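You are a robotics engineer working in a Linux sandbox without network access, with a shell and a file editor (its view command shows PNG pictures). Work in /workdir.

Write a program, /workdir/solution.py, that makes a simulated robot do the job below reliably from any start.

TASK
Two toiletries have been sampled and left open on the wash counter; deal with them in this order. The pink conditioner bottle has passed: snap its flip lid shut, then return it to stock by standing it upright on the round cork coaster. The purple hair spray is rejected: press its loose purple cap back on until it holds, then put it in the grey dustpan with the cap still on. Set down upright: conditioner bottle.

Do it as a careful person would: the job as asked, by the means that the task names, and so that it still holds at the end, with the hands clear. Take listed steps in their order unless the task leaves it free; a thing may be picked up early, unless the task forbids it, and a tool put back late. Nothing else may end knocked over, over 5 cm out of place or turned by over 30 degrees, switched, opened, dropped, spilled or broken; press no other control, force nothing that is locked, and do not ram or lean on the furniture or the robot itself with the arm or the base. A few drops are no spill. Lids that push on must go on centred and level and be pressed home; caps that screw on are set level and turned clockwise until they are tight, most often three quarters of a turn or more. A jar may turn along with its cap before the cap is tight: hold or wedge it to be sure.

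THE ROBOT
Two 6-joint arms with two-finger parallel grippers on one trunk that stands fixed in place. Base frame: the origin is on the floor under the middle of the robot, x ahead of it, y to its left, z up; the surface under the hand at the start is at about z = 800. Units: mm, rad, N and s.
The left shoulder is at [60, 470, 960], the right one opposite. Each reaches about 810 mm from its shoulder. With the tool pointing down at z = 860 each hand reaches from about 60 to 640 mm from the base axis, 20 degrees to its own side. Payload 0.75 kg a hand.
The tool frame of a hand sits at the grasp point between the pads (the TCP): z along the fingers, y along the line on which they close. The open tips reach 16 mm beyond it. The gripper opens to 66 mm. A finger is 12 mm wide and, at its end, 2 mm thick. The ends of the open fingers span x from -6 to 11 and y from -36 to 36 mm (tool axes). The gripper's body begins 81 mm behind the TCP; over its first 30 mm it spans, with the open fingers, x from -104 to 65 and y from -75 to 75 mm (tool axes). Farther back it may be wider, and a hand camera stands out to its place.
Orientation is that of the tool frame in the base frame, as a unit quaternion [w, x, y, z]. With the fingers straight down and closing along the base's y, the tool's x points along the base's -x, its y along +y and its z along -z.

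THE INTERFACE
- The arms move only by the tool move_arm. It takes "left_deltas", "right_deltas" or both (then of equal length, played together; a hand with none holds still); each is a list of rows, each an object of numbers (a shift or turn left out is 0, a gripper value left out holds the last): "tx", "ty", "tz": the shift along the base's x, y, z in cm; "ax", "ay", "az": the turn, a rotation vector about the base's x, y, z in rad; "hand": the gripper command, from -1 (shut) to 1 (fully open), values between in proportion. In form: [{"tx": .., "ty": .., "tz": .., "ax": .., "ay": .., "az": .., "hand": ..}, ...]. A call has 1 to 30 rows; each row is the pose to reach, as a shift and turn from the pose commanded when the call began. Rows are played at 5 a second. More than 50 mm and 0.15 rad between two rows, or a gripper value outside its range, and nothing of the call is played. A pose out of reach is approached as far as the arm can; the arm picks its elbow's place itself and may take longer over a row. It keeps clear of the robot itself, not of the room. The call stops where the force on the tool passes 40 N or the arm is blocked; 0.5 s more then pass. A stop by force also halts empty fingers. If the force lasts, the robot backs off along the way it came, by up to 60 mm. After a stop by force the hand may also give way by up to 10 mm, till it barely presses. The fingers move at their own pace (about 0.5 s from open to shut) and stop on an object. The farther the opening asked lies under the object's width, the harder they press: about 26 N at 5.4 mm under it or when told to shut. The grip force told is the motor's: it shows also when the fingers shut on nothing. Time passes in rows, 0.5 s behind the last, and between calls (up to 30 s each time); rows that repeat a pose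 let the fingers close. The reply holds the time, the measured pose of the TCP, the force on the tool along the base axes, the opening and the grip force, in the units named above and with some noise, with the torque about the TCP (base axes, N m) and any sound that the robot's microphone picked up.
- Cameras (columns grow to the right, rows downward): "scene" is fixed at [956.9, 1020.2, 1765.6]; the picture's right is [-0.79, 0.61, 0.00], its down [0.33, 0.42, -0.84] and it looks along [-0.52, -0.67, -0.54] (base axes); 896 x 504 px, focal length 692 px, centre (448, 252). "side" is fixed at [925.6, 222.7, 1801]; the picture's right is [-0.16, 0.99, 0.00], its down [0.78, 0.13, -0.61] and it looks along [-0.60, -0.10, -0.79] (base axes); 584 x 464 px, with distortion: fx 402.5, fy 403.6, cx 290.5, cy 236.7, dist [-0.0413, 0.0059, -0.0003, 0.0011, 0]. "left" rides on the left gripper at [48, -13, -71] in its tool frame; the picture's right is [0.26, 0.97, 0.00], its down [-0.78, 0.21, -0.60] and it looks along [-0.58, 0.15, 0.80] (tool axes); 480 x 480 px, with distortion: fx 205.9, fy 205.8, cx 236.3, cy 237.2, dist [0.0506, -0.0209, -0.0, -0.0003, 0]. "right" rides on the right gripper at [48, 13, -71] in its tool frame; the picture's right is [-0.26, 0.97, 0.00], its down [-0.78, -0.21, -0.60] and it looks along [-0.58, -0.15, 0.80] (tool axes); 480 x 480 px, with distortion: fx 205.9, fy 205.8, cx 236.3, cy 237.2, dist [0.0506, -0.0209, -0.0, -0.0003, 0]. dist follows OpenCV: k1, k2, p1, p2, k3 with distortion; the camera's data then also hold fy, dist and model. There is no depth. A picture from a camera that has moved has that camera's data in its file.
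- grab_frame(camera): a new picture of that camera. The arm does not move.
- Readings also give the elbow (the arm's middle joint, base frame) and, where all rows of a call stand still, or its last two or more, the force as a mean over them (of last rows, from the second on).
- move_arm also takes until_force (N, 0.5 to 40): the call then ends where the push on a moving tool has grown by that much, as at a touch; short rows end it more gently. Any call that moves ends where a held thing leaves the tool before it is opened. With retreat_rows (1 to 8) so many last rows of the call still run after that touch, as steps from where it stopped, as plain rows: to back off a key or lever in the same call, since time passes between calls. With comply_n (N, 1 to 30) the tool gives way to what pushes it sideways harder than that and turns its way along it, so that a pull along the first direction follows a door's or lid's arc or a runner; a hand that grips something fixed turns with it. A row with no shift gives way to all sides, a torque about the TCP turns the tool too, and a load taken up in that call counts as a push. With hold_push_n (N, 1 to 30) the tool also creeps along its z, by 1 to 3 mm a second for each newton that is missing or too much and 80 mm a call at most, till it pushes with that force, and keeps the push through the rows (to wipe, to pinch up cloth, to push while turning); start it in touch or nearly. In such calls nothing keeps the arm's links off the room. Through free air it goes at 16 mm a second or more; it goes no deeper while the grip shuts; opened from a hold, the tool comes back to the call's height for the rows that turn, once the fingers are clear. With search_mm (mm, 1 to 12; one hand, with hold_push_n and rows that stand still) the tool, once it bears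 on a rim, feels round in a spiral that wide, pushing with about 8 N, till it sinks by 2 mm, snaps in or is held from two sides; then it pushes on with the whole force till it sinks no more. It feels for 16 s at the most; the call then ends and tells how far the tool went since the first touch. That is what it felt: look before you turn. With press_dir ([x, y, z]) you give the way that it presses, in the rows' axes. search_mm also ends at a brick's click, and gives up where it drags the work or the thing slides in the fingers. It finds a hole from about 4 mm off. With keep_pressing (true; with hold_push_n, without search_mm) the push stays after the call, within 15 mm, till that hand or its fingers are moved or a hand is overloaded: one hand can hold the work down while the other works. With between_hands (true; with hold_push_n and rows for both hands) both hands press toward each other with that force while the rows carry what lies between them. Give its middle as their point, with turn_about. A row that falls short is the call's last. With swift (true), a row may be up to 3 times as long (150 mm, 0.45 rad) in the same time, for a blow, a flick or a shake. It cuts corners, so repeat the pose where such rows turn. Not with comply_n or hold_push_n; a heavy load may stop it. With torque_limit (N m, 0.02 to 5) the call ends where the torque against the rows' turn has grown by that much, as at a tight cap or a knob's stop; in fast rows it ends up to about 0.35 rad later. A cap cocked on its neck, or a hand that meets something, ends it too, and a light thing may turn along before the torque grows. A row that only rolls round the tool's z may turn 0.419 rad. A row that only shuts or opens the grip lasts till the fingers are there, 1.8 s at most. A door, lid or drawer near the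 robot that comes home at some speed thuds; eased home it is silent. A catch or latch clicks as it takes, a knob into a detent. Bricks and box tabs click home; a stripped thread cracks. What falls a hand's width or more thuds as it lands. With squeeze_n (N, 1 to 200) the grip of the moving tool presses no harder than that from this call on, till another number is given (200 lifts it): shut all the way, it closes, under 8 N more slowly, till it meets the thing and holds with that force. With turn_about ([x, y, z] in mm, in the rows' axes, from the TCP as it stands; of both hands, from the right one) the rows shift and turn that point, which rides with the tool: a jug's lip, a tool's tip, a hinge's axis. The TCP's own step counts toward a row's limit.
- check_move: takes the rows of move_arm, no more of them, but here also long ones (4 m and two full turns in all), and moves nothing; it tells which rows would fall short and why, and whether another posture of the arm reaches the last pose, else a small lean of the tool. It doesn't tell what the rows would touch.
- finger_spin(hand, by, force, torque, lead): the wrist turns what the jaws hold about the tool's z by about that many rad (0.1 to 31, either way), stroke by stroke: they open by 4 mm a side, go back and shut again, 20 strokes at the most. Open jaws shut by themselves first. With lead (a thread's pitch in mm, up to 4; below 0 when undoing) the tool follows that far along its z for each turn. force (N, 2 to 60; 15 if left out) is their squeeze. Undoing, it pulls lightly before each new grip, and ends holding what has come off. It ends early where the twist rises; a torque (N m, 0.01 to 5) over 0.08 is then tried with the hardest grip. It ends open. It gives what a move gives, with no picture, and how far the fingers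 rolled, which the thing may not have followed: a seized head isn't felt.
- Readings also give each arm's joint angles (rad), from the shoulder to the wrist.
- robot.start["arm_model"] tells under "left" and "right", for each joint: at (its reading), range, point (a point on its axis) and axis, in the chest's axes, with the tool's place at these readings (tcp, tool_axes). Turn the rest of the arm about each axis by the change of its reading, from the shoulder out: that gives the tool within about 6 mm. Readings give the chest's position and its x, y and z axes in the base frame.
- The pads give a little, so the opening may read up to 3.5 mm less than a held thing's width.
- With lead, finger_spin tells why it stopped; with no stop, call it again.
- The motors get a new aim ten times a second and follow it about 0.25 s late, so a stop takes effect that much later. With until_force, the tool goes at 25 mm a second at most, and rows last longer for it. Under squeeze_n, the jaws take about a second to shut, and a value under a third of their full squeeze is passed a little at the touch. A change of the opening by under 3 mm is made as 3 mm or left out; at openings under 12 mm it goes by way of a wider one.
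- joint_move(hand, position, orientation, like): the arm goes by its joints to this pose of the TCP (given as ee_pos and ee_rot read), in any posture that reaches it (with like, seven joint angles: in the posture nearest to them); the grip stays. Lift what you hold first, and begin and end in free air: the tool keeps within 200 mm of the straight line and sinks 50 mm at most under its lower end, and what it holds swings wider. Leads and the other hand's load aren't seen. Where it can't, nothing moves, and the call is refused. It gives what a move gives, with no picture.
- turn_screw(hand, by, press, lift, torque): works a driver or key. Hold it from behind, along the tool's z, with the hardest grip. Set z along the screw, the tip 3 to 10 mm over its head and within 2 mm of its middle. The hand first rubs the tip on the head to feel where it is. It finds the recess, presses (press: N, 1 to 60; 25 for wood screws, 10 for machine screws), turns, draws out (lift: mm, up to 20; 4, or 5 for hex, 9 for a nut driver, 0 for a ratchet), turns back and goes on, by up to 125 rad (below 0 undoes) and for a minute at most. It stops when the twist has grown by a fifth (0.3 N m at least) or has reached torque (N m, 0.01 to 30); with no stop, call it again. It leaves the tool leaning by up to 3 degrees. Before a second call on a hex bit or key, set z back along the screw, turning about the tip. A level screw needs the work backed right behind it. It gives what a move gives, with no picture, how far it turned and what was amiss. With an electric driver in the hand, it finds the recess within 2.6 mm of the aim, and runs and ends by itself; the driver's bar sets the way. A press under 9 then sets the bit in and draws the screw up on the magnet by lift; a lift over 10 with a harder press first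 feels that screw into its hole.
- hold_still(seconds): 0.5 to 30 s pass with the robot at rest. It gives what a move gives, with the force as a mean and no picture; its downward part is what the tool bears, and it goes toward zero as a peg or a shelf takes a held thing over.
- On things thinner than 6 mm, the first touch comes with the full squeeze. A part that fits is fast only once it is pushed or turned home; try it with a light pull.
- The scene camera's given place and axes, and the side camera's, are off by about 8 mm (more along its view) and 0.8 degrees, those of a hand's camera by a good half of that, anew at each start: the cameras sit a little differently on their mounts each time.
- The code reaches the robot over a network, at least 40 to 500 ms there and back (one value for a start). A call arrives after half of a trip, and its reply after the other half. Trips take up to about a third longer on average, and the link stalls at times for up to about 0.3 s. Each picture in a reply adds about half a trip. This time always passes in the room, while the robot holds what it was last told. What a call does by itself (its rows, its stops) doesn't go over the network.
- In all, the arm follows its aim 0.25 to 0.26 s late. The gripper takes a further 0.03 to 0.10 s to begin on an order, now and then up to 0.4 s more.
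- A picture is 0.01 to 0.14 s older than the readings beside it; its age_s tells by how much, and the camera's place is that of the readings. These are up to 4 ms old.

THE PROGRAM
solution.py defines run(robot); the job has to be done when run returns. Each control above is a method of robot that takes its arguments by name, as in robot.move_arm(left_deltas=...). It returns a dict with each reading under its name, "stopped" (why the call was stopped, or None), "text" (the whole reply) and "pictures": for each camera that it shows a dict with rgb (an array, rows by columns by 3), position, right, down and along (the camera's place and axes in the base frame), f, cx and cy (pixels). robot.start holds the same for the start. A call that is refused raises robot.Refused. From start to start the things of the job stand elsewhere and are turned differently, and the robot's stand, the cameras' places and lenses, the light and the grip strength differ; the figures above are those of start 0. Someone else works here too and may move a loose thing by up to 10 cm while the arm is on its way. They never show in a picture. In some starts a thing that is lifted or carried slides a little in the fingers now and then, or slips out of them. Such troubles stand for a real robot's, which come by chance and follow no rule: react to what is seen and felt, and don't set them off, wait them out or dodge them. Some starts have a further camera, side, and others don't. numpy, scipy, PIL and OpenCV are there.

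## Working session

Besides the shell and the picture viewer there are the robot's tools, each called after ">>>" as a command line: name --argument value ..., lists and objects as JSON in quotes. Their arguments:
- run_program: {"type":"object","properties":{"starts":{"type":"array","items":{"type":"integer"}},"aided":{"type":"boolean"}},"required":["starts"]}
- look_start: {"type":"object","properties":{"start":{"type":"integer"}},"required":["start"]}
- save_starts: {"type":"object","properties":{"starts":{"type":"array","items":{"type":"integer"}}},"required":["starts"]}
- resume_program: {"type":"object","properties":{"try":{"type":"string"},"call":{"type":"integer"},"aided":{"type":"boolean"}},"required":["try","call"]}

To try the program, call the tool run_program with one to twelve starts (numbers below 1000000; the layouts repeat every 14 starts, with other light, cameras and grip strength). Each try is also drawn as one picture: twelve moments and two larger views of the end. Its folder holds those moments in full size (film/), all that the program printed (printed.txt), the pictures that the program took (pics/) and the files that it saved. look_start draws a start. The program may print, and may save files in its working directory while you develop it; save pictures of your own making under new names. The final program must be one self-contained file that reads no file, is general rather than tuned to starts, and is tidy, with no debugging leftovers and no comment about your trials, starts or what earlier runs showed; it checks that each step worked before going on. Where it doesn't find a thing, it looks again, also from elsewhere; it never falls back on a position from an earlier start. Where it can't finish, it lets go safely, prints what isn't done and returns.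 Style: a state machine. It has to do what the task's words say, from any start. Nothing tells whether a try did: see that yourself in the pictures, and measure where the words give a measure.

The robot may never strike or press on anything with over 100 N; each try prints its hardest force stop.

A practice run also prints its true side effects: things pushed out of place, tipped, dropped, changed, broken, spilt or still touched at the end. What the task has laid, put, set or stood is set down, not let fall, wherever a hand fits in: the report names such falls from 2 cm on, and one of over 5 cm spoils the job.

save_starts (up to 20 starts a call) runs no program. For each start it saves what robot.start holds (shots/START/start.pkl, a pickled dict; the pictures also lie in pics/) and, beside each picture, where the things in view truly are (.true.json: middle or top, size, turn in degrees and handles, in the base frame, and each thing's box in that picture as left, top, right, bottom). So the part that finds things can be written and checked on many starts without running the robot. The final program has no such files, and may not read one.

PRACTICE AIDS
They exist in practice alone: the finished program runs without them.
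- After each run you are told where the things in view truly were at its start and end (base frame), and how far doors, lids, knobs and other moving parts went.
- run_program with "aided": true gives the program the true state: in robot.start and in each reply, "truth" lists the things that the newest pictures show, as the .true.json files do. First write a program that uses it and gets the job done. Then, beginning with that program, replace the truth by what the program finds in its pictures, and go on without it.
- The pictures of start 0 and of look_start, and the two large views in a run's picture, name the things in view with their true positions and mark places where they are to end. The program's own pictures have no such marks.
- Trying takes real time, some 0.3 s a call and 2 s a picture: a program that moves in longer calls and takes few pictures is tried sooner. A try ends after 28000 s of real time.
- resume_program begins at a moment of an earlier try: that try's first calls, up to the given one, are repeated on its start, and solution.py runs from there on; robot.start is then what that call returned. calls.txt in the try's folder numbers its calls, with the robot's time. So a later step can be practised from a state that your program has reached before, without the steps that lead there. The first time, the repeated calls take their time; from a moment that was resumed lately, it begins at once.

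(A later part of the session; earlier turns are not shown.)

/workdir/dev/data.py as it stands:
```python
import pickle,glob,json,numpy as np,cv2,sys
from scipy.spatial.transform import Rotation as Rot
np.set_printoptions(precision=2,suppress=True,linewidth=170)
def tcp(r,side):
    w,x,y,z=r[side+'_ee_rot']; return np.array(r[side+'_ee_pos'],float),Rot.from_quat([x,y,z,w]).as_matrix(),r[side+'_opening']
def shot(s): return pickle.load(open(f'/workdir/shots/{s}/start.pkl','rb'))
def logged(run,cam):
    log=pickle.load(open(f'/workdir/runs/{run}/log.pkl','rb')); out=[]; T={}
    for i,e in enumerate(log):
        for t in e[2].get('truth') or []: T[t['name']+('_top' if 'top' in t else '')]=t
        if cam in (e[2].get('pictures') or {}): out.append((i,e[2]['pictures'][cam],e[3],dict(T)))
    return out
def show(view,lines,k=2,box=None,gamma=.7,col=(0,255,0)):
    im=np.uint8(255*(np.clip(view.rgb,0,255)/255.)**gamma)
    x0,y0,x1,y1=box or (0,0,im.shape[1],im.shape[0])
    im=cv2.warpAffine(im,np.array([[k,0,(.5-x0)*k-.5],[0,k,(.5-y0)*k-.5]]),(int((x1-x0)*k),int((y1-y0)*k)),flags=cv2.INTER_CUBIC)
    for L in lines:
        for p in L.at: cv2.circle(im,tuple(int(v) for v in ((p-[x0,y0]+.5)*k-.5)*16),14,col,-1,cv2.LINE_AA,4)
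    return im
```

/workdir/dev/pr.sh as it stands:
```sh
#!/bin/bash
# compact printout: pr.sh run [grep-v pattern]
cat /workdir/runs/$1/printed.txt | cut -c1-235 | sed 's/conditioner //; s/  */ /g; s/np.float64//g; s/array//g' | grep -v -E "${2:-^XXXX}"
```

```bash
cd /workdir; dev/pr.sh 015_start0 ' (move|marks) ' | sed -n '1,400p' | cut -c1-200
```

```text
inspect_bottle
 mount left [ 1.4 -1.3 -2.2] 0.83
 4 see bottle [533.1 59.1 799.7] yaw -2 lid 113.1 lean [-1.2 2.5] fit 0.77 col 0.87 true [530. 70. 897.] err [ 3.1 -10.9 0.2] tilt 0 yaw 0 lid 120.0
tip_lid
 5 grip (32,) {} 32.1
 7 see bottle [519.3 59.3 785.6] yaw -1 lid 119.0 lean [-2.4 2.2] fit 0.81 col 1.00 true [530. 70. 897.] err [-10.7 -10.7 -13.9] tilt 0 yaw 0 lid 120.0
 9 see bottle [517.4 59.8 786.3] yaw -2 lid 120.2 lean [-3.1 2.3] fit 0.80 col 1.00 true [530. 70. 897.] err [-12.6 -10.2 -13.2] tilt 0 yaw 0 lid 120.0
 11 see bottle [519.6 57.6 787.9] yaw -2 lid 121.0 lean [-4. 3.] fit 0.80 col 1.00 true [530. 70. 897.] err [-10.4 -12.4 -11.6] tilt 0 yaw 0 lid 120.0
 13 see bottle [520.1 59.7 787.6] yaw 0 lid 121.2 lean [-2.3 3.7] fit 0.77 col 1.00 true [530. 70. 897.] err [ -9.9 -10.3 -11.9] tilt 0 yaw 0 lid 120.0
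 15 see bottle [519.5 60.4 787.6] yaw 0 lid 121.3 lean [-2.3 3.7] fit 0.78 col 1.00 true [530. 70. 897.] err [-10.5 -9.6 -11.9] tilt 0 yaw 0 lid 120.0
 16 grip (0,) {'squeeze': 3} 9.6
 18 grip (17.6,) {} 17.7
 20 see bottle [517.9 60.7 787.2] yaw 1 lid 47.4 lean [-3.7 2.9] fit 0.80 col 0.91 true [530. 70. 897.] err [-12.1 -9.3 -12.3] tilt 0 yaw 1 lid 46.4
snap_lid
 21 grip (0,) {} 0.0
 24 see bottle [524.2 63.3 790.6] yaw -1 lid 47.4 lean [-3. 3.4] fit 0.80 col 1.00 true [530. 70. 897.] err [-5.8 -6.7 -8.9] tilt 0 yaw 1 lid 46.4
 26 see bottle [524.8 62.3 791.9] yaw -1 lid 46.8 lean [-3.4 3.5] fit 0.82 col 1.00 true [530. 70. 897.] err [-5.2 -7.7 -7.6] tilt 0 yaw 1 lid 46.4
 28 see bottle [524.2 63.3 792.4] yaw 0 lid 46.8 lean [-3.7 3.8] fit 0.80 col 1.00 true [530. 70. 897.] err [-5.8 -6.7 -7.1] tilt 0 yaw 1 lid 46.4
 !! 29 click None
 29 l press [-25. 3.8 -24.2] to [ 515.2 76.9 1014.5] yaw -79 pitch 62 err [-0.7 1.7 5. ] [-0.2 0. 0.3] F [17.4, -8.8, 1.7] op 0.0 t 40.0
 32 see bottle [523.3 64.4 792.7] yaw -0 lid 1.3 lean [-2.9 3.3] fit 0.78 col 1.00 true [530. 70. 897.] err [-6.7 -5.6 -6.8] tilt 0 yaw 1 lid -0.0
inspect_bottle
 33 grip (66.0,) {} 66.0
 35 see bottle [529.1 58.9 800.2] yaw 179 lid 3.4 lean [-1.9 2.8] fit 0.80 col 0.88 true [530. 70. 897.] err [ -0.9 -11.1 0.7] tilt 0 yaw 1 lid -0.0
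 39 see coaster [348.7 106.7 806.5] yaw 0 lid 0.0 lean [-1.9 2.8] fit 0.84 col 1.00 true [350. 120. 803.] err [ -1.3 -13.3 6.5] tilt 0
 45 see dustpan [421.1 -92. 803.9] yaw 89 lid 0.0 lean [-1.9 2.8] fit 0.62 col 0.80 true [420. -70. 805.] err [ 1.1 -22. 3.9] tilt None
take_bottle
 47 see bottle [524. 65.9 790.2] yaw 180 lid 2.6 lean [-2.4 2.8] fit 0.82 col 1.00 true [530. 70. 897.] err [-6. -4.1 -9.3] tilt 0 yaw 1 lid -0.0
 49 see bottle [522.2 64.2 789.3] yaw 179 lid -0.1 lean [-1.2 3.1] fit 0.81 col 1.00 true [530. 70. 897.] err [ -7.8 -5.8 -10.2] tilt 0 yaw 1 lid -0.0
 51 see bottle [523.4 64.8 790.9] yaw 179 lid 0.1 lean [-2.3 3.6] fit 0.71 col 0.80 true [530. 70. 897.] err [-6.6 -5.2 -8.6] tilt 0 yaw 1 lid -0.0
 52 grip (0,) {} 42.9
 54 held bottle [528.6 64.8 811. ] yaw -180 lid 0.2 lean [-2.9 2.2] fit 0.73 col 0.86 in hand [109.1 -3.6 66.2] d [ 0.6 -0.1 -0.8] true [534. 69. 917.] err [-5.4 -4.2 -8.5] tilt 2 yaw 2 lid -0.0
stand_bottle
 58 held bottle [480. 159.5 807.5] yaw 180 lid -0.8 lean [-2.8 1.9] fit 0.67 col 0.87 in hand [107.8 -4.3 66.8] d [-1.3 -0.8 0.5] true [487. 163. 914.] err [-7. -3.5 -9. ] tilt 1 yaw 2 lid -0.0
 62 held bottle [389.8 181.1 814.1] yaw 180 lid -0.5 lean [-1.6 3.4] fit 0.67 col 0.82 in hand [107.8 -4.1 66.6] d [-0. 0.2 -0.2] true [398. 183. 921.] err [-8.2 -1.9 -9.4] tilt 1 yaw 3 lid -0.0
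 66 held bottle [343.3 113.1 814.2] yaw 180 lid -0.3 lean [-2.1 4. ] fit 0.68 col 0.80 in hand [108.7 -2.8 66.6] d [ 0.9 1.3 -0.1] true [352. 115. 920.] err [-8.7 -1.9 -8.3] tilt 0 yaw 2 lid -0.0
 69 l press [ -1.5 0.6 -14.7] to [341. 109.8 926.9] yaw -90 pitch 57 err [-1.3 1.1 -0.5] [0.1 0.6 0.2] F [1.8, 0.0, 4.0] op 42.9 t 76.0
 70 l press [-0.5 -0.5 -2.2] to [340.5 109.3 924.7] yaw -90 pitch 57 err [-1.8 0.6 3.3] [-0.3 0.7 0.5] F [-1.3, 3.9, 8.0] op 42.9 t 77.2
 71 l press [ 3.9 -4.7 -0.2] to [344.4 104.6 924.5] yaw -89 pitch 58 err [ 2.1 -4.1 9.1] [-1. 0.3 1. ] F [-10.5, 6.7, 6.0] op 42.6 t 78.7
 73 grip (66.0,) {} 65.7
inspect_bottle
 76 see bottle [357.3 100.7 812.8] yaw 2 lid -2.6 lean [-1.4 1.8] fit 0.75 col 0.84 true [356. 111. 903.] err [ 1.3 -10.3 7.3] tilt 0 yaw 4 lid -0.0
 78 see coaster [357. 107. 802.4] yaw 0 lid 0.0 lean [-1.4 1.8] fit 0.85 col 0.97 true [351. 119. 803.] err [ 6. -12. 2.4] tilt 0
inspect_spray
 mount right [ 0.7 1.7 -3.1] 0.84
 81 see dustpan [429.9 -68.2 808.7] yaw 91 lid 0.0 lean [0. 0.] fit 0.71 col 1.00 true [420. -70. 805.] err [9.9 1.8 8.7] tilt None
 85 see hair spray [ 443.2 -372.2 798.5] yaw 0 lid 0.0 lean [1.8 1.1] fit 0.81 col 0.99 true [ 437. -367. 877.] err [ 6.2 -5.2 -1.5] tilt 0
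 89 see purple cap [ 349.7 -275.7 799.7] yaw 0 lid 0.0 lean [1.8 1.1] fit 0.87 col 1.00 true [ 340. -280. 821.] err [9.7 4.3 0.2] tilt 0
take_cap
 92 see purple cap [ 334.5 -263.2 800.8] yaw 0 lid 0.0 lean [1. 0.1] fit 0.86 col 0.89 true [ 340. -280. 821.] err [-5.5 16.8 1.3] tilt 0
 94 see purple cap [ 334.3 -263.9 801.8] yaw 0 lid 0.0 lean [ 0.5 -0. ] fit 0.87 col 0.94 true [ 340. -280. 821.] err [-5.7 16.1 2.3] tilt 0
 96 see purple cap [ 332.7 -267. 799.5] yaw 0 lid 0.0 lean [ 0.8 -1.4] fit 0.82 col 1.00 true [ 340. -280. 821.] err [-7.3 13. 0. ] tilt 0
 98 see purple cap [ 331.3 -269.8 797.5] yaw 0 lid 0.0 lean [ 1.1 -1.6] fit 0.74 col 0.89 true [ 340. -280. 821.] err [-8.7 10.2 -2. ] tilt 0
 99 grip (0,) {} 44.1
 101 held purple cap [ 330.3 -266.5 820.7] yaw -0 lid 0.0 lean [0.5 0.8] fit 0.80 col 0.92 in hand [20.7 -0.5 16.9] d [-0.7 3.5 -0.5] true [ 339. -277. 844.] err [-8.7 10.5 -1.8] tilt 0
fit_cap
 104 held purple cap [ 444.5 -375.9 990.5] yaw -20 lid 0.0 lean [ 1.7 -1.4] fit 0.81 col 0.89 in hand [19.6 -1. 17.6] d [-1.2 -0.5 0.7] true [ 443. -381. 1008.] err [1.5 5.1 4. ] tilt 5
 104 see hair spray [ 437.5 -360.8 805.3] yaw 0 lid 0.0 lean [1.8 1.6] fit 0.81 col 0.65 true [ 437. -367. 877.] err [0.5 6.2 5.3] tilt 0
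 106 held purple cap [ 437.1 -360. 999.6] yaw -20 lid 0.0 lean [1.9 1.3] fit 0.77 col 0.90 in hand [20. -1. 17.7] d [0.5 0.1 0.1] true [ 436. -367. 1017.] err [1.1 7. 4.1] tilt 2
 106 see hair spray [ 436.1 -359.8 806.3] yaw 0 lid 0.0 lean [1.3 1.8] fit 0.80 col 0.67 true [ 437. -367. 877.] err [-0.9 7.2 6.3] tilt 0
 108 held purple cap [ 436.3 -361.2 971.3] yaw -20 lid 0.0 lean [1.7 2.2] fit 0.78 col 0.89 in hand [20.1 -0.6 18.2] d [0. 0.3 0.5] true [ 436. -369. 989.] err [0.3 7.8 3.8] tilt 2
 108 see hair spray [ 434.3 -357.7 804.4] yaw 0 lid 0.0 lean [2.1 3.1] fit 0.78 col 0.85 true [ 437. -367. 877.] err [-2.7 9.3 4.4] tilt 0
 110 held purple cap [ 434. -356.9 971.1] yaw -19 lid 0.0 lean [1.9 2.9] fit 0.77 col 0.90 in hand [19.9 -0.8 17.8] d [-0.2 -0.2 -0.4] true [ 434. -365. 989.] err [0. 8.1 3.6] tilt 1
 110 see hair spray [ 433.5 -356.6 804.5] yaw 0 lid 0.0 lean [2.4 3.8] fit 0.78 col 0.95 true [ 437. -367. 877.] err [-3.5 10.4 4.5] tilt 0
 112 held purple cap [ 432.4 -355.8 955.6] yaw -19 lid 0.0 lean [2.2 2.2] fit 0.79 col 0.87 in hand [20.8 -0.4 16.4] d [ 0.9 0.4 -1.4] true [ 433. -365. 973.] err [-0.6 9.2 4.1] tilt 1
 112 see hair spray [ 434.5 -356.4 802.8] yaw 0 lid 0.0 lean [2.4 3.5] fit 0.74 col 1.00 true [ 437. -367. 877.] err [-2.5 10.6 2.8] tilt 0
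 114 held purple cap [ 434.1 -356. 952.5] yaw -20 lid 0.0 lean [1.6 2.2] fit 0.77 col 0.84 in hand [21.5 -0.3 15.5] d [ 0.7 0.1 -1. ] true [ 436. -366. 970.] err [-1.9 10. 4. ] tilt 2
 114 see hair spray [ 434.5 -356.4 802.9] yaw 0 lid 0.0 lean [2.3 3.3] fit 0.74 col 1.00 true [ 437. -367. 877.] err [-2.5 10.6 2.9] tilt 0
 115 r press [ 1.1 1.1 -25.4] to [ 439.8 -355.3 953.2] yaw -5 pitch 45 err [0.7 1.5 1.8] [ 0.2 -0.8 0. ] F [1.9, -0.4, 7.3] op 46.2 t 125.3
press_cap
 116 r press [ 1.2 0.4 -0.9] to [ 441. -354.9 952.3] yaw -5 pitch 46 err [1.2 0.4 6.1] [-0.1 -1.4 -0. ] F [0.9, 2.2, 11.1] op 46.2 t 126.7
 !! 117 snap None
 117 r press [ 1.3 -0.8 -1.5] to [ 442.3 -355.7 950.8] yaw -4 pitch 47 err [ 2.5 -0.4 9.6] [ 0.3 -1.9 -0.1] F [-3.3, -2.2, 13.0] op 46.2 t 128.3
 119 grip (66.0,) {} 66.0
inspect_spray
 122 see dustpan [414. -55. 801.4] yaw 90 lid 0.0 lean [2.3 3.3] fit 0.71 col 1.00 true [420. -70. 805.] err [-6. 15. 1.4] tilt None
 124 see hair spray+cap [ 437.2 -370.8 800.9] yaw 0 lid 0.0 lean [1.8 1.4] fit 0.85 col 0.98 true [ 432. -368. 877.] err [ 5.2 -2.8 0.9] tilt 0
take_can
 129 see hair spray+cap [ 428.9 -368.1 791. ] yaw 0 lid 0.0 lean [0.3 2.6] fit 0.76 col 0.90 true [ 432. -368. 877.] err [-3.1 -0.1 -9. ] tilt 0
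 131 see hair spray+cap [ 422.4 -362. 791.3] yaw 0 lid 0.0 lean [0.1 2.2] fit 0.78 col 1.00 true [ 432. -368. 877.] err [-9.6 6. -8.7] tilt 0
 133 see hair spray+cap [ 422.2 -361.7 793.6] yaw 0 lid 0.0 lean [1. 1.6] fit 0.79 col 1.00 true [ 432. -368. 877.] err [-9.8 6.3 -6.4] tilt 0
 135 see hair spray+cap [ 421.7 -361.3 794. ] yaw 0 lid 0.0 lean [ 1.5 -0.3] fit 0.82 col 1.00 true [ 432. -368. 877.] err [-10.3 6.7 -6. ] tilt 0
 136 grip (0,) {} 46.5
 138 held hair spray+cap [ 421.7 -361.6 814.2] yaw -0 lid 0.0 lean [ 1.7 -0.5] fit 0.82 col 0.98 in hand [79. 0.5 49.4] d [-0.2 -0.7 0.1] true [ 432. -368. 897.] err [-10.3 6.4 -5.8] tilt 0
bin_can
 check right hand would fall short: row 1 (row 1: joint 6 at its end (1 is at the shoulder); short by 261.0 mm and 0.07 rad; another posture of the arm reaches the last pose)
 check right hand would fall short: row 1 (row 1: joint 6 at its end (1 is at the shoulder); short by 271.0 mm and 0.105 rad; another posture of the arm reaches the last pose)
 145 held hair spray+cap [ 415.2 -253.8 812.6] yaw 16 lid 0.0 lean [1.8 0.1] fit 0.83 col 0.90 in hand [81. 0.2 46.2] d [ 2. -0.3 -3.1] true [ 426. -258. 895.] err [-10.8 4.2 -5.4] tilt 1
 149 held hair spray+cap [ 412.8 -155.8 813.3] yaw 31 lid 0.0 lean [1.3 0.3] fit 0.80 col 0.99 in hand [81.7 -0.1 46.6] d [ 0.7 -0.2 0.4] true [ 422. -158. 896.] err [-9.2 2.2 -5.7] tilt 1
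 153 held hair spray+cap [414.3 -58.8 815. ] yaw 45 lid 0.0 lean [0.5 0.5] fit 0.80 col 0.99 in hand [82.6 0.2 47.2] d [1. 0.3 0.7] true [422. -60. 899.] err [-7.7 1.2 -7. ] tilt 2
 156 r press [ -0.9 4.3 -12.2] to [416.1 -48.4 897.8] yaw 70 pitch 56 err [-0.6 0.5 0.8] [0.1 0.1 0.2] F [-10.3, -11.3, 1.1] op 45.0 t 161.8
 157 r press [-2.7 -0.5 -5.5] to [413.4 -48.9 892.3] yaw 70 pitch 56 err [-3.3 0. 1.3] [0. 0.8 0.4] F [1.1, 1.5, 6.7] op 45.0 t 163.0
 158 r press [-1. 0.8 -0.3] to [412.4 -48.1 892. ] yaw 70 pitch 57 err [-4.3 0.8 7. ] [0.4 0.2 0.5] F [-3.1, -2.6, 11.4] op 45.0 t 164.2
 160 grip (66.0,) {} 66.0
inspect_spray
 163 see dustpan [430.7 -61.9 814.3] yaw 90 lid 0.0 lean [ 1.5 -0.3] fit 0.68 col 0.98 true [420. -70. 805.] err [10.7 8.1 14.3] tilt None
 165 see hair spray+cap [422. -39.7 806.9] yaw 0 lid 0.0 lean [2.9 0.8] fit 0.83 col 0.66 true [411. -57. 881.] err [11. 17.3 2.9] tilt 0
All done.
calls 166 clock 175.8 real 411
```

View /workdir/runs/015_start1/film.png

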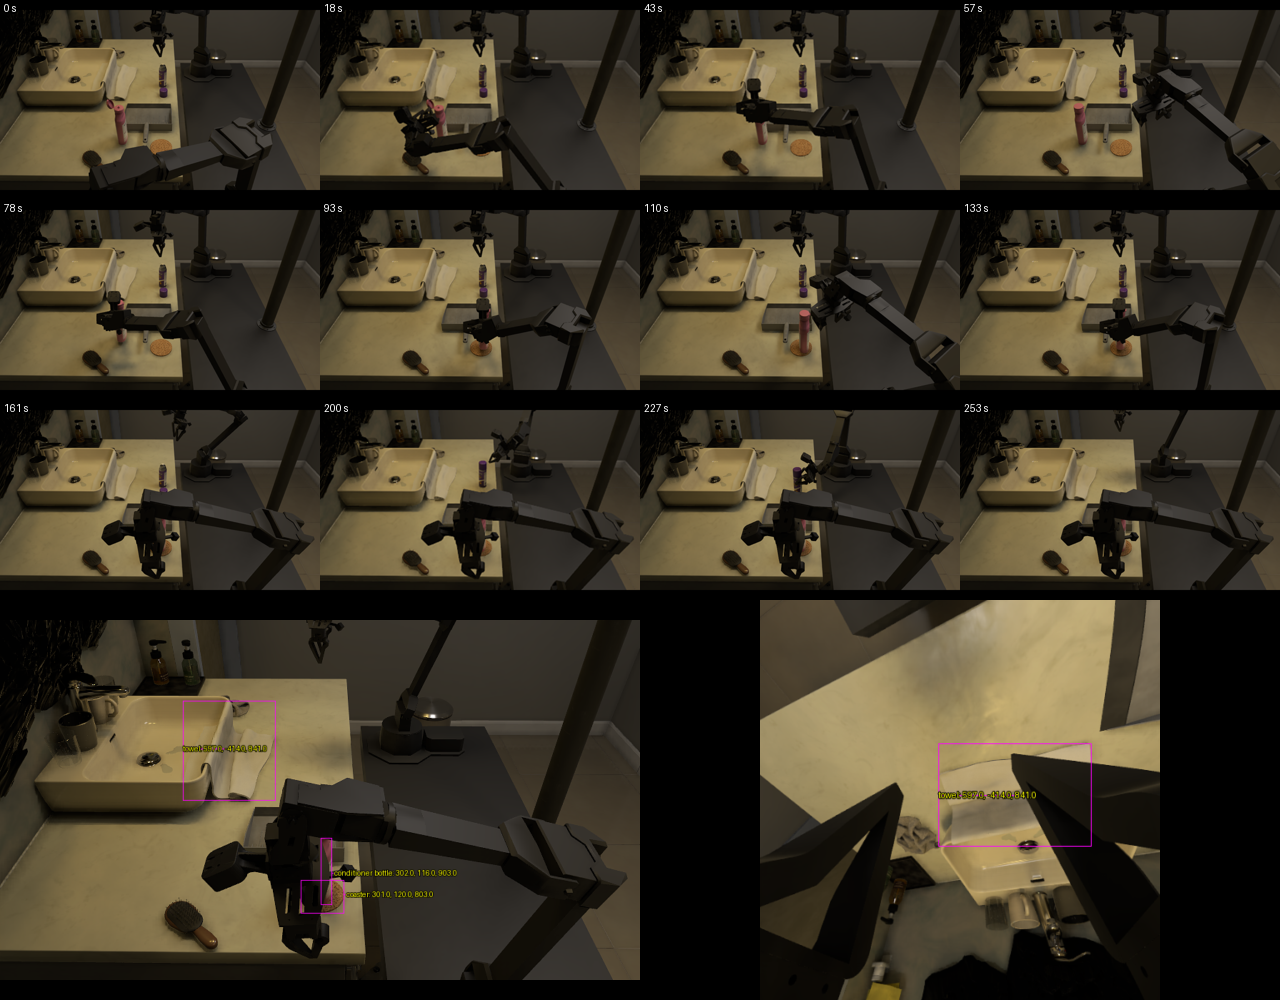

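```bash
cd /workdir; dev/pr.sh 015_start1 ' (marks) ' | grep -v 'l move' | cut -c1-190 | sed 's/lid 0.0 //; s/yaw 0 lean/lean/' ; cd dev; python3 - <<'EOF'
from data import *
for s in range(0,30):
    r=shot(s); p=r['pictures']
    print(s,np.round(p['scene']['position']),np.round(p['side']['position']) if 'side' in p else None,np.round(r['left_ee_pos']),np.round(r['right_ee_pos']))
EOF
```

```text
inspect_bottle
 mount left [ 2.4 -0.4 2.3] 0.85
 4 see bottle [480.7 67.3 799.8] yaw 1 lid 117.4 lean [ 2.5 -2.4] fit 0.77 col 0.86 true [480. 70. 897.] err [ 0.7 -2.7 0.3] tilt 0 yaw 0 lid 120.0
tip_lid
 5 grip (32,) {} 31.9
 7 see bottle [496.7 75.3 808.4] yaw 1 lid 120.6 lean [ 1. -0.7] fit 0.78 col 1.00 true [480. 70. 897.] err [16.7 5.3 8.9] tilt 0 yaw 0 lid 120.0
 9 see bottle [495.8 77. 807.2] yaw 2 lid 119.7 lean [ 1.9 -0.5] fit 0.81 col 1.00 true [480. 70. 897.] err [15.8 7. 7.7] tilt 0 yaw 0 lid 120.0
 11 see bottle [491.8 77.4 807.3] yaw 1 lid 120.5 lean [ 2.2 -0.6] fit 0.80 col 1.00 true [480. 70. 897.] err [11.8 7.4 7.8] tilt 0 yaw 0 lid 120.0
 13 see bottle [490.1 78.4 807.5] yaw 3 lid 121.0 lean [ 3.2 -0.3] fit 0.78 col 1.00 true [480. 70. 897.] err [10.1 8.4 8. ] tilt 0 yaw 0 lid 120.0
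 14 grip (0,) {'squeeze': 3} 10.9
 16 grip (17.8,) {} 17.7
 18 see bottle [494.4 80.8 806.6] yaw 4 lid 42.9 lean [ 1.8 -0.8] fit 0.77 col 0.95 true [480. 70. 897.] err [14.4 10.8 7.1] tilt 0 yaw 0 lid 42.1
snap_lid
 19 grip (0,) {} 0.0
 22 see bottle [488.1 72.4 810.2] yaw 4 lid 42.2 lean [ 1.4 -1.1] fit 0.80 col 1.00 true [480. 70. 897.] err [ 8.1 2.4 10.7] tilt 0 yaw 0 lid 42.1
 24 see bottle [485.8 73.4 808.3] yaw 4 lid 42.9 lean [ 1.1 -1. ] fit 0.79 col 1.00 true [480. 70. 897.] err [5.8 3.4 8.8] tilt 0 yaw 0 lid 42.1
 !! 25 click None
 25 l press [-20.6 -2.5 -27.7] to [ 478.3 83. 1029.3] yaw -85 pitch 63 err [-0.6 -2.1 3.8] [-0.9 0.7 0.7] F [11.3, -4.3, 12.7] op 0.0 t 43.3
 28 see bottle [488. 76.1 808.1] yaw 2 lid 0.4 lean [ 3. -1.1] fit 0.78 col 1.00 true [480. 70. 897.] err [8. 6.1 8.6] tilt 0 yaw 0 lid -0.0
inspect_bottle
 29 grip (66.0,) {} 65.7
 31 see bottle [481. 68. 795.9] yaw 179 lid 9.9 lean [ 2.9 -1.9] fit 0.80 col 0.86 true [480. 70. 897.] err [ 1. -2. -3.6] tilt 0 yaw 0 lid -0.0
 35 see coaster [292.1 121.2 799.4] lean [ 2.9 -1.9] fit 0.84 col 1.00 true [300. 120. 803.] err [-7.9 1.2 -0.6] tilt 0
 41 see dustpan [364.2 -55.9 803.6] yaw 91 lean [ 2.9 -1.9] fit 0.67 col 0.82 true [370. -70. 805.] err [-5.8 14.1 3.6] tilt None
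take_bottle
 43 see bottle [491.1 72.4 807.5] yaw 181 lid -0.4 lean [ 2.5 -0.6] fit 0.76 col 0.99 true [480. 70. 897.] err [11.1 2.4 8. ] tilt 0 yaw 0 lid -0.0
 45 see bottle [489.3 74.2 806.8] yaw 181 lid -0.5 lean [ 3.4 -1. ] fit 0.81 col 1.00 true [480. 70. 897.] err [9.3 4.2 7.3] tilt 0 yaw 0 lid -0.0
 47 see bottle [487.4 75.7 806.4] yaw 182 lid 0.1 lean [ 2.2 -1.5] fit 0.69 col 0.80 true [480. 70. 897.] err [7.4 5.7 6.9] tilt 0 yaw 0 lid -0.0
 49 see bottle [487.9 75.9 806.6] yaw 183 lid 0.5 lean [ 2.2 -1.2] fit 0.69 col 0.80 true [480. 70. 897.] err [7.9 5.9 7.1] tilt 0 yaw 0 lid -0.0
 50 grip (0,) {} 43.0
 52 held bottle [487.1 76.4 825.2] yaw -177 lid 0.3 lean [1.4 0.3] fit 0.68 col 0.80 in hand [102.8 3. 70.4] d [ 1.1 -0.1 -1. ] true [481. 71. 916.] err [6.1 5.4 6.7] tilt 2 yaw 0 lid -0.0
stand_bottle
 56 held bottle [435.6 159.1 822.8] yaw -177 lid 0.6 lean [ 1.6 -1.6] fit 0.71 col 0.84 in hand [102.2 3.4 70.6] d [-0.6 0.3 0.2] true [427. 154. 914.] err [8.6 5.1 6.3] tilt 1 yaw 0 lid -0.
 60 held bottle [377.2 215.1 829.5] yaw -178 lid -1.2 lean [ 3.1 -1.3] fit 0.64 col 0.83 in hand [101.1 3.5 71.8] d [-1.1 0.2 1.2] true [368. 210. 922.] err [9.2 5.1 5. ] tilt 1 yaw -1 lid -
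 64 held bottle [316.4 198.2 824.8] yaw -177 lid -2.3 lean [ 2.5 -0.8] fit 0.65 col 0.85 in hand [101.5 3.9 71.8] d [ 0.3 0.4 -0. ] true [308. 194. 918.] err [8.4 4.2 4.3] tilt 1 yaw -1 lid 
 68 held bottle [296.7 129.7 834.5] yaw -177 lid -1.0 lean [ 1.9 -0. ] fit 0.57 col 0.85 in hand [102.7 4.1 70. ] d [ 1.2 0.2 -1.8] true [289. 125. 928.] err [7.7 4.7 4. ] tilt 1 yaw -1 lid 
 71 l press [ 1.7 -0.3 -19.3] to [298.3 129.4 939.5] yaw -89 pitch 55 err [-0.6 0.3 -0.5] [0.3 0.1 0.4] F [-0.3, -2.5, 3.2] op 43.0 t 95.9
 72 l press [ 0.2 0.9 -5.3] to [298.5 130.3 934.2] yaw -90 pitch 56 err [-0.4 1.2 0.2] [0. 0.7 0.3] F [-2.4, -1.6, 6.0] op 43.0 t 97.3
 73 l press [-0.9 -3.1 -0.7] to [297.6 127.2 933.5] yaw -89 pitch 57 err [-1.3 -1.9 5.5] [-1. 0.6 0.5] F [0.7, -1.0, 10.4] op 43.0 t 98.7
 75 grip (66.0,) {} 66.0
inspect_bottle
 78 see bottle [283.7 118.4 805.9] yaw 177 lid 4.1 lean [ 2.5 -3.3] fit 0.71 col 0.86 true [287. 122. 903.] err [-3.3 -3.6 0.4] tilt 0 yaw -1 lid -0.0
 80 see coaster [301.7 116.5 802.5] lean [ 2.5 -3.3] fit 0.84 col 0.96 true [300. 120. 803.] err [ 1.7 -3.5 2.5] tilt 0
 84 see dustpan [371.6 -57.5 807.7] yaw 91 lean [ 2.5 -3.3] fit 0.63 col 0.87 true [370. -70. 805.] err [ 1.6 12.5 7.7] tilt None
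take_bottle
 86 see bottle [298.2 121.2 813.2] yaw 2 lid -0.8 lean [ 1.4 -0.6] fit 0.78 col 0.98 true [287. 122. 903.] err [11.2 -0.8 7.7] tilt 0 yaw -1 lid -0.0
 88 see bottle [296.6 123.3 812.3] yaw 2 lid -1.6 lean [ 1.1 -1.1] fit 0.82 col 1.00 true [287. 122. 903.] err [9.6 1.3 6.8] tilt 0 yaw -1 lid -0.0
 90 see bottle [294.6 125.8 809.6] yaw 2 lid 0.6 lean [ 1.5 -1.4] fit 0.68 col 0.85 true [287. 122. 903.] err [7.6 3.8 4.1] tilt 0 yaw -1 lid -0.0
 92 see bottle [295. 125.5 809.6] yaw 1 lid 0.5 lean [ 1.5 -1.3] fit 0.65 col 0.85 true [287. 122. 903.] err [8. 3.5 4.1] tilt 0 yaw -1 lid -0.0
 93 grip (0,) {} 43.0
 95 held bottle [296. 125.1 828.6] yaw 2 lid 1.4 lean [ 0.8 -1.3] fit 0.64 col 0.84 in hand [99.3 0.6 70.5] d [ 0.5 -0.2 -1.1] true [288. 122. 922.] err [8. 3.1 4.1] tilt 1 yaw 0 lid -0.0
stand_bottle
 99 held bottle [311. 125.1 829.9] yaw 3 lid 1.6 lean [ 1.2 -1.2] fit 0.63 col 0.82 in hand [100.8 2.2 70.8] d [1.5 1.7 0.3] true [303. 120. 924.] err [8. 5.1 3.4] tilt 0 yaw 0 lid -0.0
 102 l press [ 0.2 -1.5 -12.9] to [310.4 123.7 940.2] yaw -89 pitch 55 err [-1.8 -0. -1.7] [-0.2 0.4 -0.6] F [2.4, -0.8, 4.6] op 43.0 t 134.8
 103 l press [-1.4 -0.4 -6.6] to [309. 123.3 933.6] yaw -89 pitch 55 err [-3.2 -0.4 -2.3] [ 0.1 0.8 -0.4] F [3.6, -0.3, 2.9] op 43.0 t 136.2
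 104 l press [ 0.8 -1.2 -1.5] to [309.8 122.1 932.1] yaw -89 pitch 56 err [-2.4 -1.6 2.2] [-0.7 0.6 -0.2] F [-2.7, 0.3, 8.1] op 43.0 t 137.6
 105 l press [ 1.5 -0.8 -0.4] to [311.3 121.3 931.7] yaw -89 pitch 57 err [-0.9 -2.4 7.8] [-1.6 0.7 0.1] F [-1.6, 1.0, 12.2] op 43.0 t 139.2
 107 grip (66.0,) {} 66.0
inspect_bottle
 110 see bottle [296.6 114.5 812.9] yaw 181 lid -0.4 lean [ 1.7 -3.1] fit 0.68 col 0.93 true [302. 116. 903.] err [-5.4 -1.5 7.4] tilt 0 yaw -1 lid -0.0
 112 see coaster [301.2 112. 804.6] lean [ 1.7 -3.1] fit 0.86 col 0.96 true [301. 120. 803.] err [ 0.2 -8. 4.6] tilt 0
inspect_spray
 114 r move [-41.7 -20.4 -44.2] to [ 268.1 -192.6 1095.9] yaw 51 pitch 14 err [-1. 0.5 -4.1] [-0.9 0.3 -0.4] F [9.6, 12.4, 9.3] op 66.0 t 156.0
 mount right [1.5 1.5 0.9] 0.84
 115 see dustpan [374.7 -75.8 791.5] yaw 96 lean [0. 0.] fit 0.61 col 0.96 true [370. -70. 805.] err [ 4.7 -5.8 -8.5] tilt None
 118 r move [ -43. -234.5 6.8] to [ 225.1 -427.1 1102.7] yaw 15 pitch 16 err [ 0.7 -0.6 2.7] [ 0.1 -0.5 0.8] F [8.5, 3.1, 7.4] op 66.0 t 160.6
 119 see hair spray [ 292.1 -377.9 800.1] lean [ 3.6 -0.1] fit 0.76 col 0.83 true [ 295. -378. 877.] err [-2.9 0.1 0.1] tilt 0
 122 r move [-36.3 68.5 -2.9] to [ 188.8 -358.6 1099.8] yaw 41 pitch 15 err [-0.6 1.1 -0.2] [ 0.3 0.1 -0.5] F [-5.0, -7.0, -11.2] op 66.0 t 164.0
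 123 see purple cap [ 299.4 -271.9 800. ] lean [ 3.6 -0.1] fit 0.87 col 0.99 true [ 290. -280. 821.] err [9.4 8.1 0.5] tilt 0
take_cap
 125 r move [ 70.7 157.7 -195.9] to [ 259.5 -200.9 903.9] yaw -60 pitch 45 err [-1.5 3.4 -0.8] [0.3 0.4 0.5] F [-5.2, -16.2, 0.1] op 66.0 t 170.0
 126 see purple cap [ 301.5 -272.6 802.5] lean [ 4.6 -0.3] fit 0.77 col 0.64 true [ 290. -280. 821.] err [11.5 7.4 3. ] tilt 0
 127 r move [ 22.9 -43.6 -39.9] to [ 282.4 -244.5 864. ] yaw -61 pitch 46 err [-1.6 -2.6 -0.8] [-0.9 0.1 -0.3] F [0.1, 5.5, 5.8] op 66.0 t 172.6
 128 see purple cap [ 299.3 -274.6 805.1] lean [ 3.4 -1.6] fit 0.77 col 0.95 true [ 290. -280. 821.] err [9.3 5.4 5.6] tilt 0
 129 r move [ 16.1 -30.9 -31.6] to [ 298.5 -275.4 832.4] yaw -61 pitch 45 err [-0.8 -0.8 0.3] [-0.2 0.1 -0.1] F [1.4, 4.7, 6.4] op 66.0 t 174.8
 130 see purple cap [ 297.2 -276.2 804.7] lean [ 2.3 -1.9] fit 0.68 col 0.90 true [ 290. -280. 821.] err [7.2 3.8 5.2] tilt 0
 131 grip (0,) {} 45.1
 132 r move [ 3.3 4.5 23. ] to [ 302.6 -272.2 854.2] yaw -60 pitch 45 err [3.3 4.5 1. ] [ 1.3 -0.6 0.3] F [-2.1, -3.5, -11.8] op 45.1 t 178.9
 133 held purple cap [ 302. -272.5 827.9] lean [ 0.5 -2.3] fit 0.67 col 0.78 in hand [19.3 -0.7 17.8] d [-0.8 0.7 0.5] true [ 295. -275. 845.] err [7. 2.5 4.4] tilt 1
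fit_cap
 135 r move [ -13.4 -109.7 166.4] to [ 289.2 -381.9 1020.6] yaw -20 pitch 47 err [-3.1 -4.5 -0.8] [-0.9 0.1 -0.7] F [3.5, 11.0, 4.3] op 45.1 t 184.2
 136 held purple cap [ 290.2 -382.5 994. ] yaw 42 lean [ 3.5 -1.4] fit 0.78 col 0.92 in hand [18.5 -0.3 19.1] d [-0.9 0.3 1.3] true [ 283. -382. 1010.] err [ 7.2 -0.5 5.5] tilt 1
 136 see hair spray [ 300.4 -376.7 806.8] lean [5.1 0.4] fit 0.79 col 1.00 true [ 295. -378. 877.] err [5.4 1.3 6.8] tilt 0
 137 r move [ 10.1 4.9 -22.3] to [ 299.3 -377. 998.3] yaw -18 pitch 47 err [-0.1 -0.9 -1.1] [-0.1 0.1 0.1] F [-0.3, 0.5, 8.5] op 45.1 t 186.4
 138 held purple cap [ 300.1 -377.9 971.5] yaw 42 lean [5.4 0.5] fit 0.76 col 1.00 in hand [18.7 -0.7 19.2] d [ 0.2 -0.4 0.1] true [ 293. -379. 987.] err [7.1 1.1 6. ] tilt 1
 138 see hair spray [ 300.6 -375.6 806.9] lean [5.6 0.6] fit 0.80 col 1.00 true [ 295. -378. 877.] err [5.6 2.4 6.9] tilt 0
 139 r move [ 0.2 2.2 -13.7] to [ 299.5 -374.8 984.6] yaw -18 pitch 46 err [-0.3 -0.1 0.9] [ 0.1 0.1 -0. ] F [0.7, -0.5, 8.0] op 46.2 t 188.1
 140 held purple cap [ 299.5 -375.1 958.1] yaw 42 lean [5.6 0.3] fit 0.74 col 0.99 in hand [19.1 -0.5 18.3] d [ 0.4 0.2 -0.9] true [ 292. -377. 973.] err [7.5 1.9 6.6] tilt 1
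 140 see hair spray [ 303.2 -376.6 805.5] lean [ 4.7 -0.8] fit 0.80 col 1.00 true [ 295. -378. 877.] err [8.2 1.4 5.5] tilt 0
 141 r move [ 5. -1.8 -1.8] to [ 304.5 -376.6 982.8] yaw -18 pitch 47 err [ 1.3 -0.3 0.8] [-0.2 -0.6 0.1] F [-8.6, -6.5, -3.1] op 46.8 t 189.7
 142 held purple cap [ 304.3 -376.4 956.2] yaw 42 lean [ 4.7 -0.2] fit 0.73 col 0.96 in hand [19.4 0. 18.2] d [ 0.3 0.5 -0.1] true [ 298. -378. 972.] err [6.3 1.6 5.7] tilt 0
 142 see hair spray [ 302.7 -377. 804.9] lean [ 4.6 -0.9] fit 0.79 col 1.00 true [ 295. -378. 877.] err [7.7 1. 4.9] tilt 0
 143 r press [ -0.4 -0.1 -26.9] to [ 304.1 -376.7 955.9] yaw -18 pitch 46 err [1.2 0.5 1.9] [-0.1 0. 0.1] F [-2.4, 1.4, 13.8] op 46.8 t 192.8
press_cap
 !! 144 snap None
 144 r press [ 3.4 0.6 -0.8] to [ 307.5 -376.1 955.1] yaw -18 pitch 47 err [3.4 0.6 6.2] [-0.1 -0.7 0.5] F [-5.5, -0.3, 21.0] op 46.9 t 194.4
 145 r move [-1.6 0.4 -0.3] to [ 305.9 -375.7 954.8] yaw -18 pitch 47 err [ 1.8 1. -1.1] [ 0.4 -0.2 0.3] F [3.5, -2.5, -10.6] op 46.9 t 195.7
 146 grip (66.0,) {} 65.8
 147 r move [-57.3 17.7 54.8] to [ 247.8 -356.8 1009.4] yaw -18 pitch 46 err [-2.4 0.5 -0.8] [-0. 0.4 -0. ] F [3.9, 1.2, -10.6] op 65.8 t 199.7
inspect_spray
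 148 r move [ 22.6 148.8 89.6] to [ 270.4 -208. 1099. ] yaw 50 pitch 15 err [ 1.8 0.7 -1. ] [-0.1 -0.3 -0.3] F [-8.8, -9.2, -10.9] op 65.8 t 203.7
 149 see dustpan [374.5 -54.8 814.1] yaw 95 lean [ 4.6 -0.9] fit 0.68 col 1.00 true [370. -70. 805.] err [ 4.5 15.2 14.1] tilt None
 150 r move [ -49.6 -204.4 2.3] to [ 220.8 -412.4 1101.3] yaw 22 pitch 15 err [ 2.1 -3.2 1.3] [0.1 0. 0.2] F [7.5, 5.8, 8.5] op 65.8 t 206.7
 151 see hair spray+cap [ 301.8 -373.8 798.4] lean [ 4.2 -0.8] fit 0.83 col 0.89 true [ 295. -378. 877.] err [ 6.8 4.2 -1.6] tilt 0
take_can
 155 r move [ -17. 68.6 -139.4] to [ 203.8 -343.8 961.9] yaw -19 pitch 55 err [-4.7 -0.9 -0.4] [ 0.2 0.2 -0.5] F [0.1, 1.7, 7.4] op 65.8 t 211.4
 156 see hair spray+cap [ 305.5 -364.8 806.7] lean [4.2 1.2] fit 0.85 col 0.90 true [ 295. -378. 877.] err [10.5 13.2 6.7] tilt 0
 157 r move [ 8. 12.3 8.1] to [ 211.8 -331.5 970. ] yaw -18 pitch 55 err [-0.4 2.5 -0.5] [0.3 0.2 0.4] F [-1.3, -12.4, -1.3] op 65.8 t 213.2
 158 see hair spray+cap [ 305.6 -365.7 806.4] lean [4.6 1.3] fit 0.85 col 0.96 true [ 295. -378. 877.] err [10.6 12.3 6.4] tilt 0
 159 r move [ 52. -21.2 -37.1] to [ 263.8 -352.7 932.9] yaw -18 pitch 55 err [ 1. -1.2 -0. ] [-0.3 -0.2 0.1] F [-3.1, 2.4, 7.1] op 65.8 t 215.8
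 160 see hair spray+cap [ 303.2 -367.8 806.2] lean [5.2 1.6] fit 0.85 col 1.00 true [ 295. -378. 877.] err [ 8.2 10.2 6.2] tilt 0
 161 r move [ 39.4 -14.8 -31.3] to [ 303.2 -367.5 901.6] yaw -18 pitch 55 err [0. 0.3 0.4] [ 0. -0.2 -0.2] F [-1.7, 3.9, 7.3] op 65.8 t 218.2
 162 see hair spray+cap [ 302. -369.6 804.1] lean [5.1 0.7] fit 0.85 col 1.00 true [ 295. -378. 877.] err [7. 8.4 4.1] tilt 0
 163 grip (0,) {} 46.8
 164 r move [-0.3 0.6 20.2] to [ 302.9 -367.8 921. ] yaw -18 pitch 56 err [-0.3 0.6 -1.8] [0. 0.3 0.1] F [-0.1, -1.1, -13.9] op 46.8 t 222.1
 165 held hair spray+cap [ 302.6 -367.3 824.9] lean [5.6 0.2] fit 0.84 col 1.00 in hand [80. -0.9 53.2] d [-0.6 1. -0.2] true [ 296. -375. 898.] err [6.6 7.7 3.9] tilt 1
bin_can
 169 r move [ 25.2 109.1 1.7] to [ 328.1 -258.7 922.7] yaw -1 pitch 56 err [0.1 0.3 1.3] [ 0. 0. -0.3] F [-5.0, -11.4, 1.8] op 46.8 t 226.4
 170 held hair spray+cap [ 327.3 -257.7 826.9] yaw 18 lean [5.6 0.5] fit 0.85 col 1.00 in hand [79.8 -0.5 53. ] d [-0.2 0.4 -0.2] true [ 323. -266. 899.] err [4.3 8.3 4.9] tilt 2
 173 r move [ 25.1 108.8 -3.3] to [ 353.2 -149.9 919.4] yaw 18 pitch 56 err [ 0.1 0.2 -2.4] [0.3 0.3 0.1] F [-8.5, -11.6, 0.6] op 46.8 t 230.2
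 174 held hair spray+cap [ 353.2 -149. 824.1] yaw 36 lean [5. 0.5] fit 0.82 col 0.95 in hand [78.8 -0.6 53.6] d [-1. -0.1 0.6] true [ 350. -156. 897.] err [3.2 7. 4.1] tilt 3
 177 r move [22.7 94.1 1.9] to [375.9 -55.8 921.3] yaw 33 pitch 56 err [ 0.8 -0.9 -0.9] [ 0.1 -0.2 -0. ] F [-8.5, -11.7, 2.3] op 46.8 t 233.9
 178 held hair spray+cap [375.9 -55.3 826. ] yaw 51 lean [5. 0.8] fit 0.83 col 0.94 in hand [79. -0.6 53.3] d [ 0.2 -0. -0.4] true [373. -61. 900.] err [2.9 5.7 3. ] tilt 4
 181 r press [ -2.3 -0.6 -18.3] to [373.6 -56.4 903. ] yaw 34 pitch 56 err [-0.9 -1.1 -4.3] [-0.5 0.3 0.5] F [0.3, 1.7, 4.1] op 46.8 t 237.1
 182 r press [0.8 3.2 0. ] to [374.4 -53.2 903. ] yaw 34 pitch 56 err [-0.1 2.1 1.7] [-0.2 -0.2 0.7] F [-6.5, -14.4, 5.3] op 46.8 t 238.3
 183 r press [ 0. 0.8 -0.1] to [374.4 -52.4 902.9] yaw 34 pitch 57 err [-0.1 2.9 7.6] [ 0. -0.7 0.8] F [3.3, 1.7, 11.9] op 46.8 t 239.7
 184 r move [1. 1.7 0.2] to [375.4 -50.7 903.1] yaw 34 pitch 56 err [1. 1.7 0.2] [-0.2 -0.3 0.6] F [-6.7, -14.8, 3.5] op 46.8 t 240.8
 185 grip (66.0,) {} 65.8
 186 r move [-56.4 -37.3 42.8] to [318.9 -87.1 946. ] yaw 34 pitch 56 err [-0.9 -0.4 -1.5] [ 0. 0.3 -0.2] F [8.7, 14.3, -5.2] op 65.8 t 244.8
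inspect_spray
 187 r move [ -45.7 -102.6 151.5] to [ 273.2 -189.7 1097.5] yaw 52 pitch 15 err [ 1.3 0.6 -2.5] [ 0.1 -0.3 -0.2] F [-9.3, -10.7, -9.9] op 65.8 t 247.5
 188 see dustpan [375.4 -50.5 801.9] yaw 95 lean [5.1 0.7] fit 0.71 col 1.00 true [370. -70. 805.] err [ 5.4 19.5 1.9] tilt None
 189 r move [1.1 3.3 4.8] to [ 274.3 -186.4 1102.3] yaw 53 pitch 15 err [ 1. -0.3 2.3] [-0.2 0.1 0.3] F [-6.4, -11.9, -11.4] op 65.8 t 249.2
 190 see hair spray+cap [368.3 -39.9 805.8] lean [5. 0.9] fit 0.82 col 0.69 true [368. -58. 881.] err [ 0.3 18.1 1.8] tilt 0
 191 r move [ 36.8 -284. 39.3] to [ 311.1 -470.4 1141.6] yaw 89 pitch 0 err [ 1.1 -0.4 1.6] [ 0.1 -0. -0. ] F [-11.0, -1.0, -13.5] op 65.8 t 252.9
All done.
calls 191 clock 252.9 real 585
0 [ 957. 1020. 1766.] [ 926.  223. 1801.] [ 284.  619. 1132.] [ 287. -207. 1176.]
1 [ 288.  886. 1673.] [ 864.  122. 1844.] [ 373.  661. 1124.] [ 310. -172. 1140.]
2 [ 845. -553. 1635.] [-184. 1213. 2008.] [ 335.  305. 1141.] [ 300. -470. 1158.]
3 [ 381.  678. 1833.] [ 614. -337. 1831.] [ 285.  618. 1130.] [ 297. -192. 1140.]
4 [ 311.  944. 1574.] [ 355. -326. 1770.] [ 258.  652. 1133.] [ 261. -125. 1140.]
5 [ 350.  848. 1670.] [ 891.  106. 1833.] [ 284.  619. 1132.] [ 282. -214. 1141.]
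6 [-212.  443. 1516.] [ 508.  689. 1433.] [ 310.  171. 1140.] [ 269. -110. 1140.]
7 [ 510.  692. 1796.] [ 685. -260. 1833.] [ 271.  637. 1131.] [ 262. -123. 1140.]
8 [ 810. 1115. 1810.] [ 526. -646. 1656.] [ 373.  662. 1128.] [ 302. -185. 1140.]
9 [  55.  781. 1720.] [ 665. 1030. 1967.] [ 266.  643. 1130.] [ 306. -179. 1140.]
10 [ 359.  961. 1634.] [ -98. -647. 1634.] [ 216.  690. 1162.] [ 300. -470. 1158.]
11 [ -72.  711. 1710.] [ 712.  732. 1711.] [ 270.  638. 1132.] [ 257. -134. 1140.]
12 [ 282.  767. 1782.] [ 514. -352. 1781.] [ 245.  664. 1132.] [ 264. -121. 1139.]
13 [ 239.  757. 1772.] [ 894. -374. 2067.] [ 268.  641. 1131.] [ 266. -116. 1140.]
14 [ 696.  631. 1612.] [ -78.  606. 1600.] [ 397.  470. 1137.] [ 285. -211. 1140.]
15 [ 560.  730. 1534.] [ 754. 1221. 2081.] [ 300.  470. 1165.] [ 280. -217. 1168.]
16 [ 659.  891. 1661.] [ 648. -620. 1724.] [ 202.  699. 1134.] [ 300. -470. 1158.]
17 [-1206. -1121.  2055.] [ 678.  742. 1467.] [ 397.  469. 1134.] [ 294. -197. 1140.]
18 [ 449.  887. 1635.] [-208.  974. 1878.] [ 258.  652. 1134.] [ 269. -109. 1139.]
19 [ 469. -525. 1752.] [ 208.  738. 1769.] [ 284.  619. 1132.] [ 257. -135. 1140.]
20 [ 730. -299. 1646.] [ 517. 1032. 2203.] [ 306.  179. 1140.] [ 280.  -78. 1139.]
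21 [ 406.  880. 1638.] [ 733. -489. 1637.] [ 271.  637. 1131.] [ 262. -123. 1140.]
22 [-144.  710. 1741.] [ 674.  761. 1722.] [ 373.  662. 1128.] [ 290. -204. 1141.]
23 [ 795.  856. 1520.] [-274. 1059. 1775.] [ 266.  643. 1130.] [ 272. -100. 1139.]
24 [ 709. -218. 1693.] [ 598.  536. 1620.] [ 274.  224. 1140.] [ 279.  -81. 1139.]
25 [ 810. 1063. 1855.] [ 164.  664. 1840.] [ 270.  638. 1132.] [ 309. -172. 1140.]
26 [ 614.  909. 1546.] [ 559. -537. 2077.] [ 245.  665. 1132.] [ 282.  -72. 1138.]
27 [ 353.  905. 1609.] [ 742. -398. 1673.] [ 268.  641. 1131.] [ 304. -182. 1140.]
28 [ 960.  638. 1561.] [ 406.  911. 1581.] [ 284.  619. 1132.] [ 303. -184. 1140.]
29 [ 249.  818. 1746.] [ 922.  832. 1984.] [ 373.  661. 1125.] [ 272. -227. 1164.]
```

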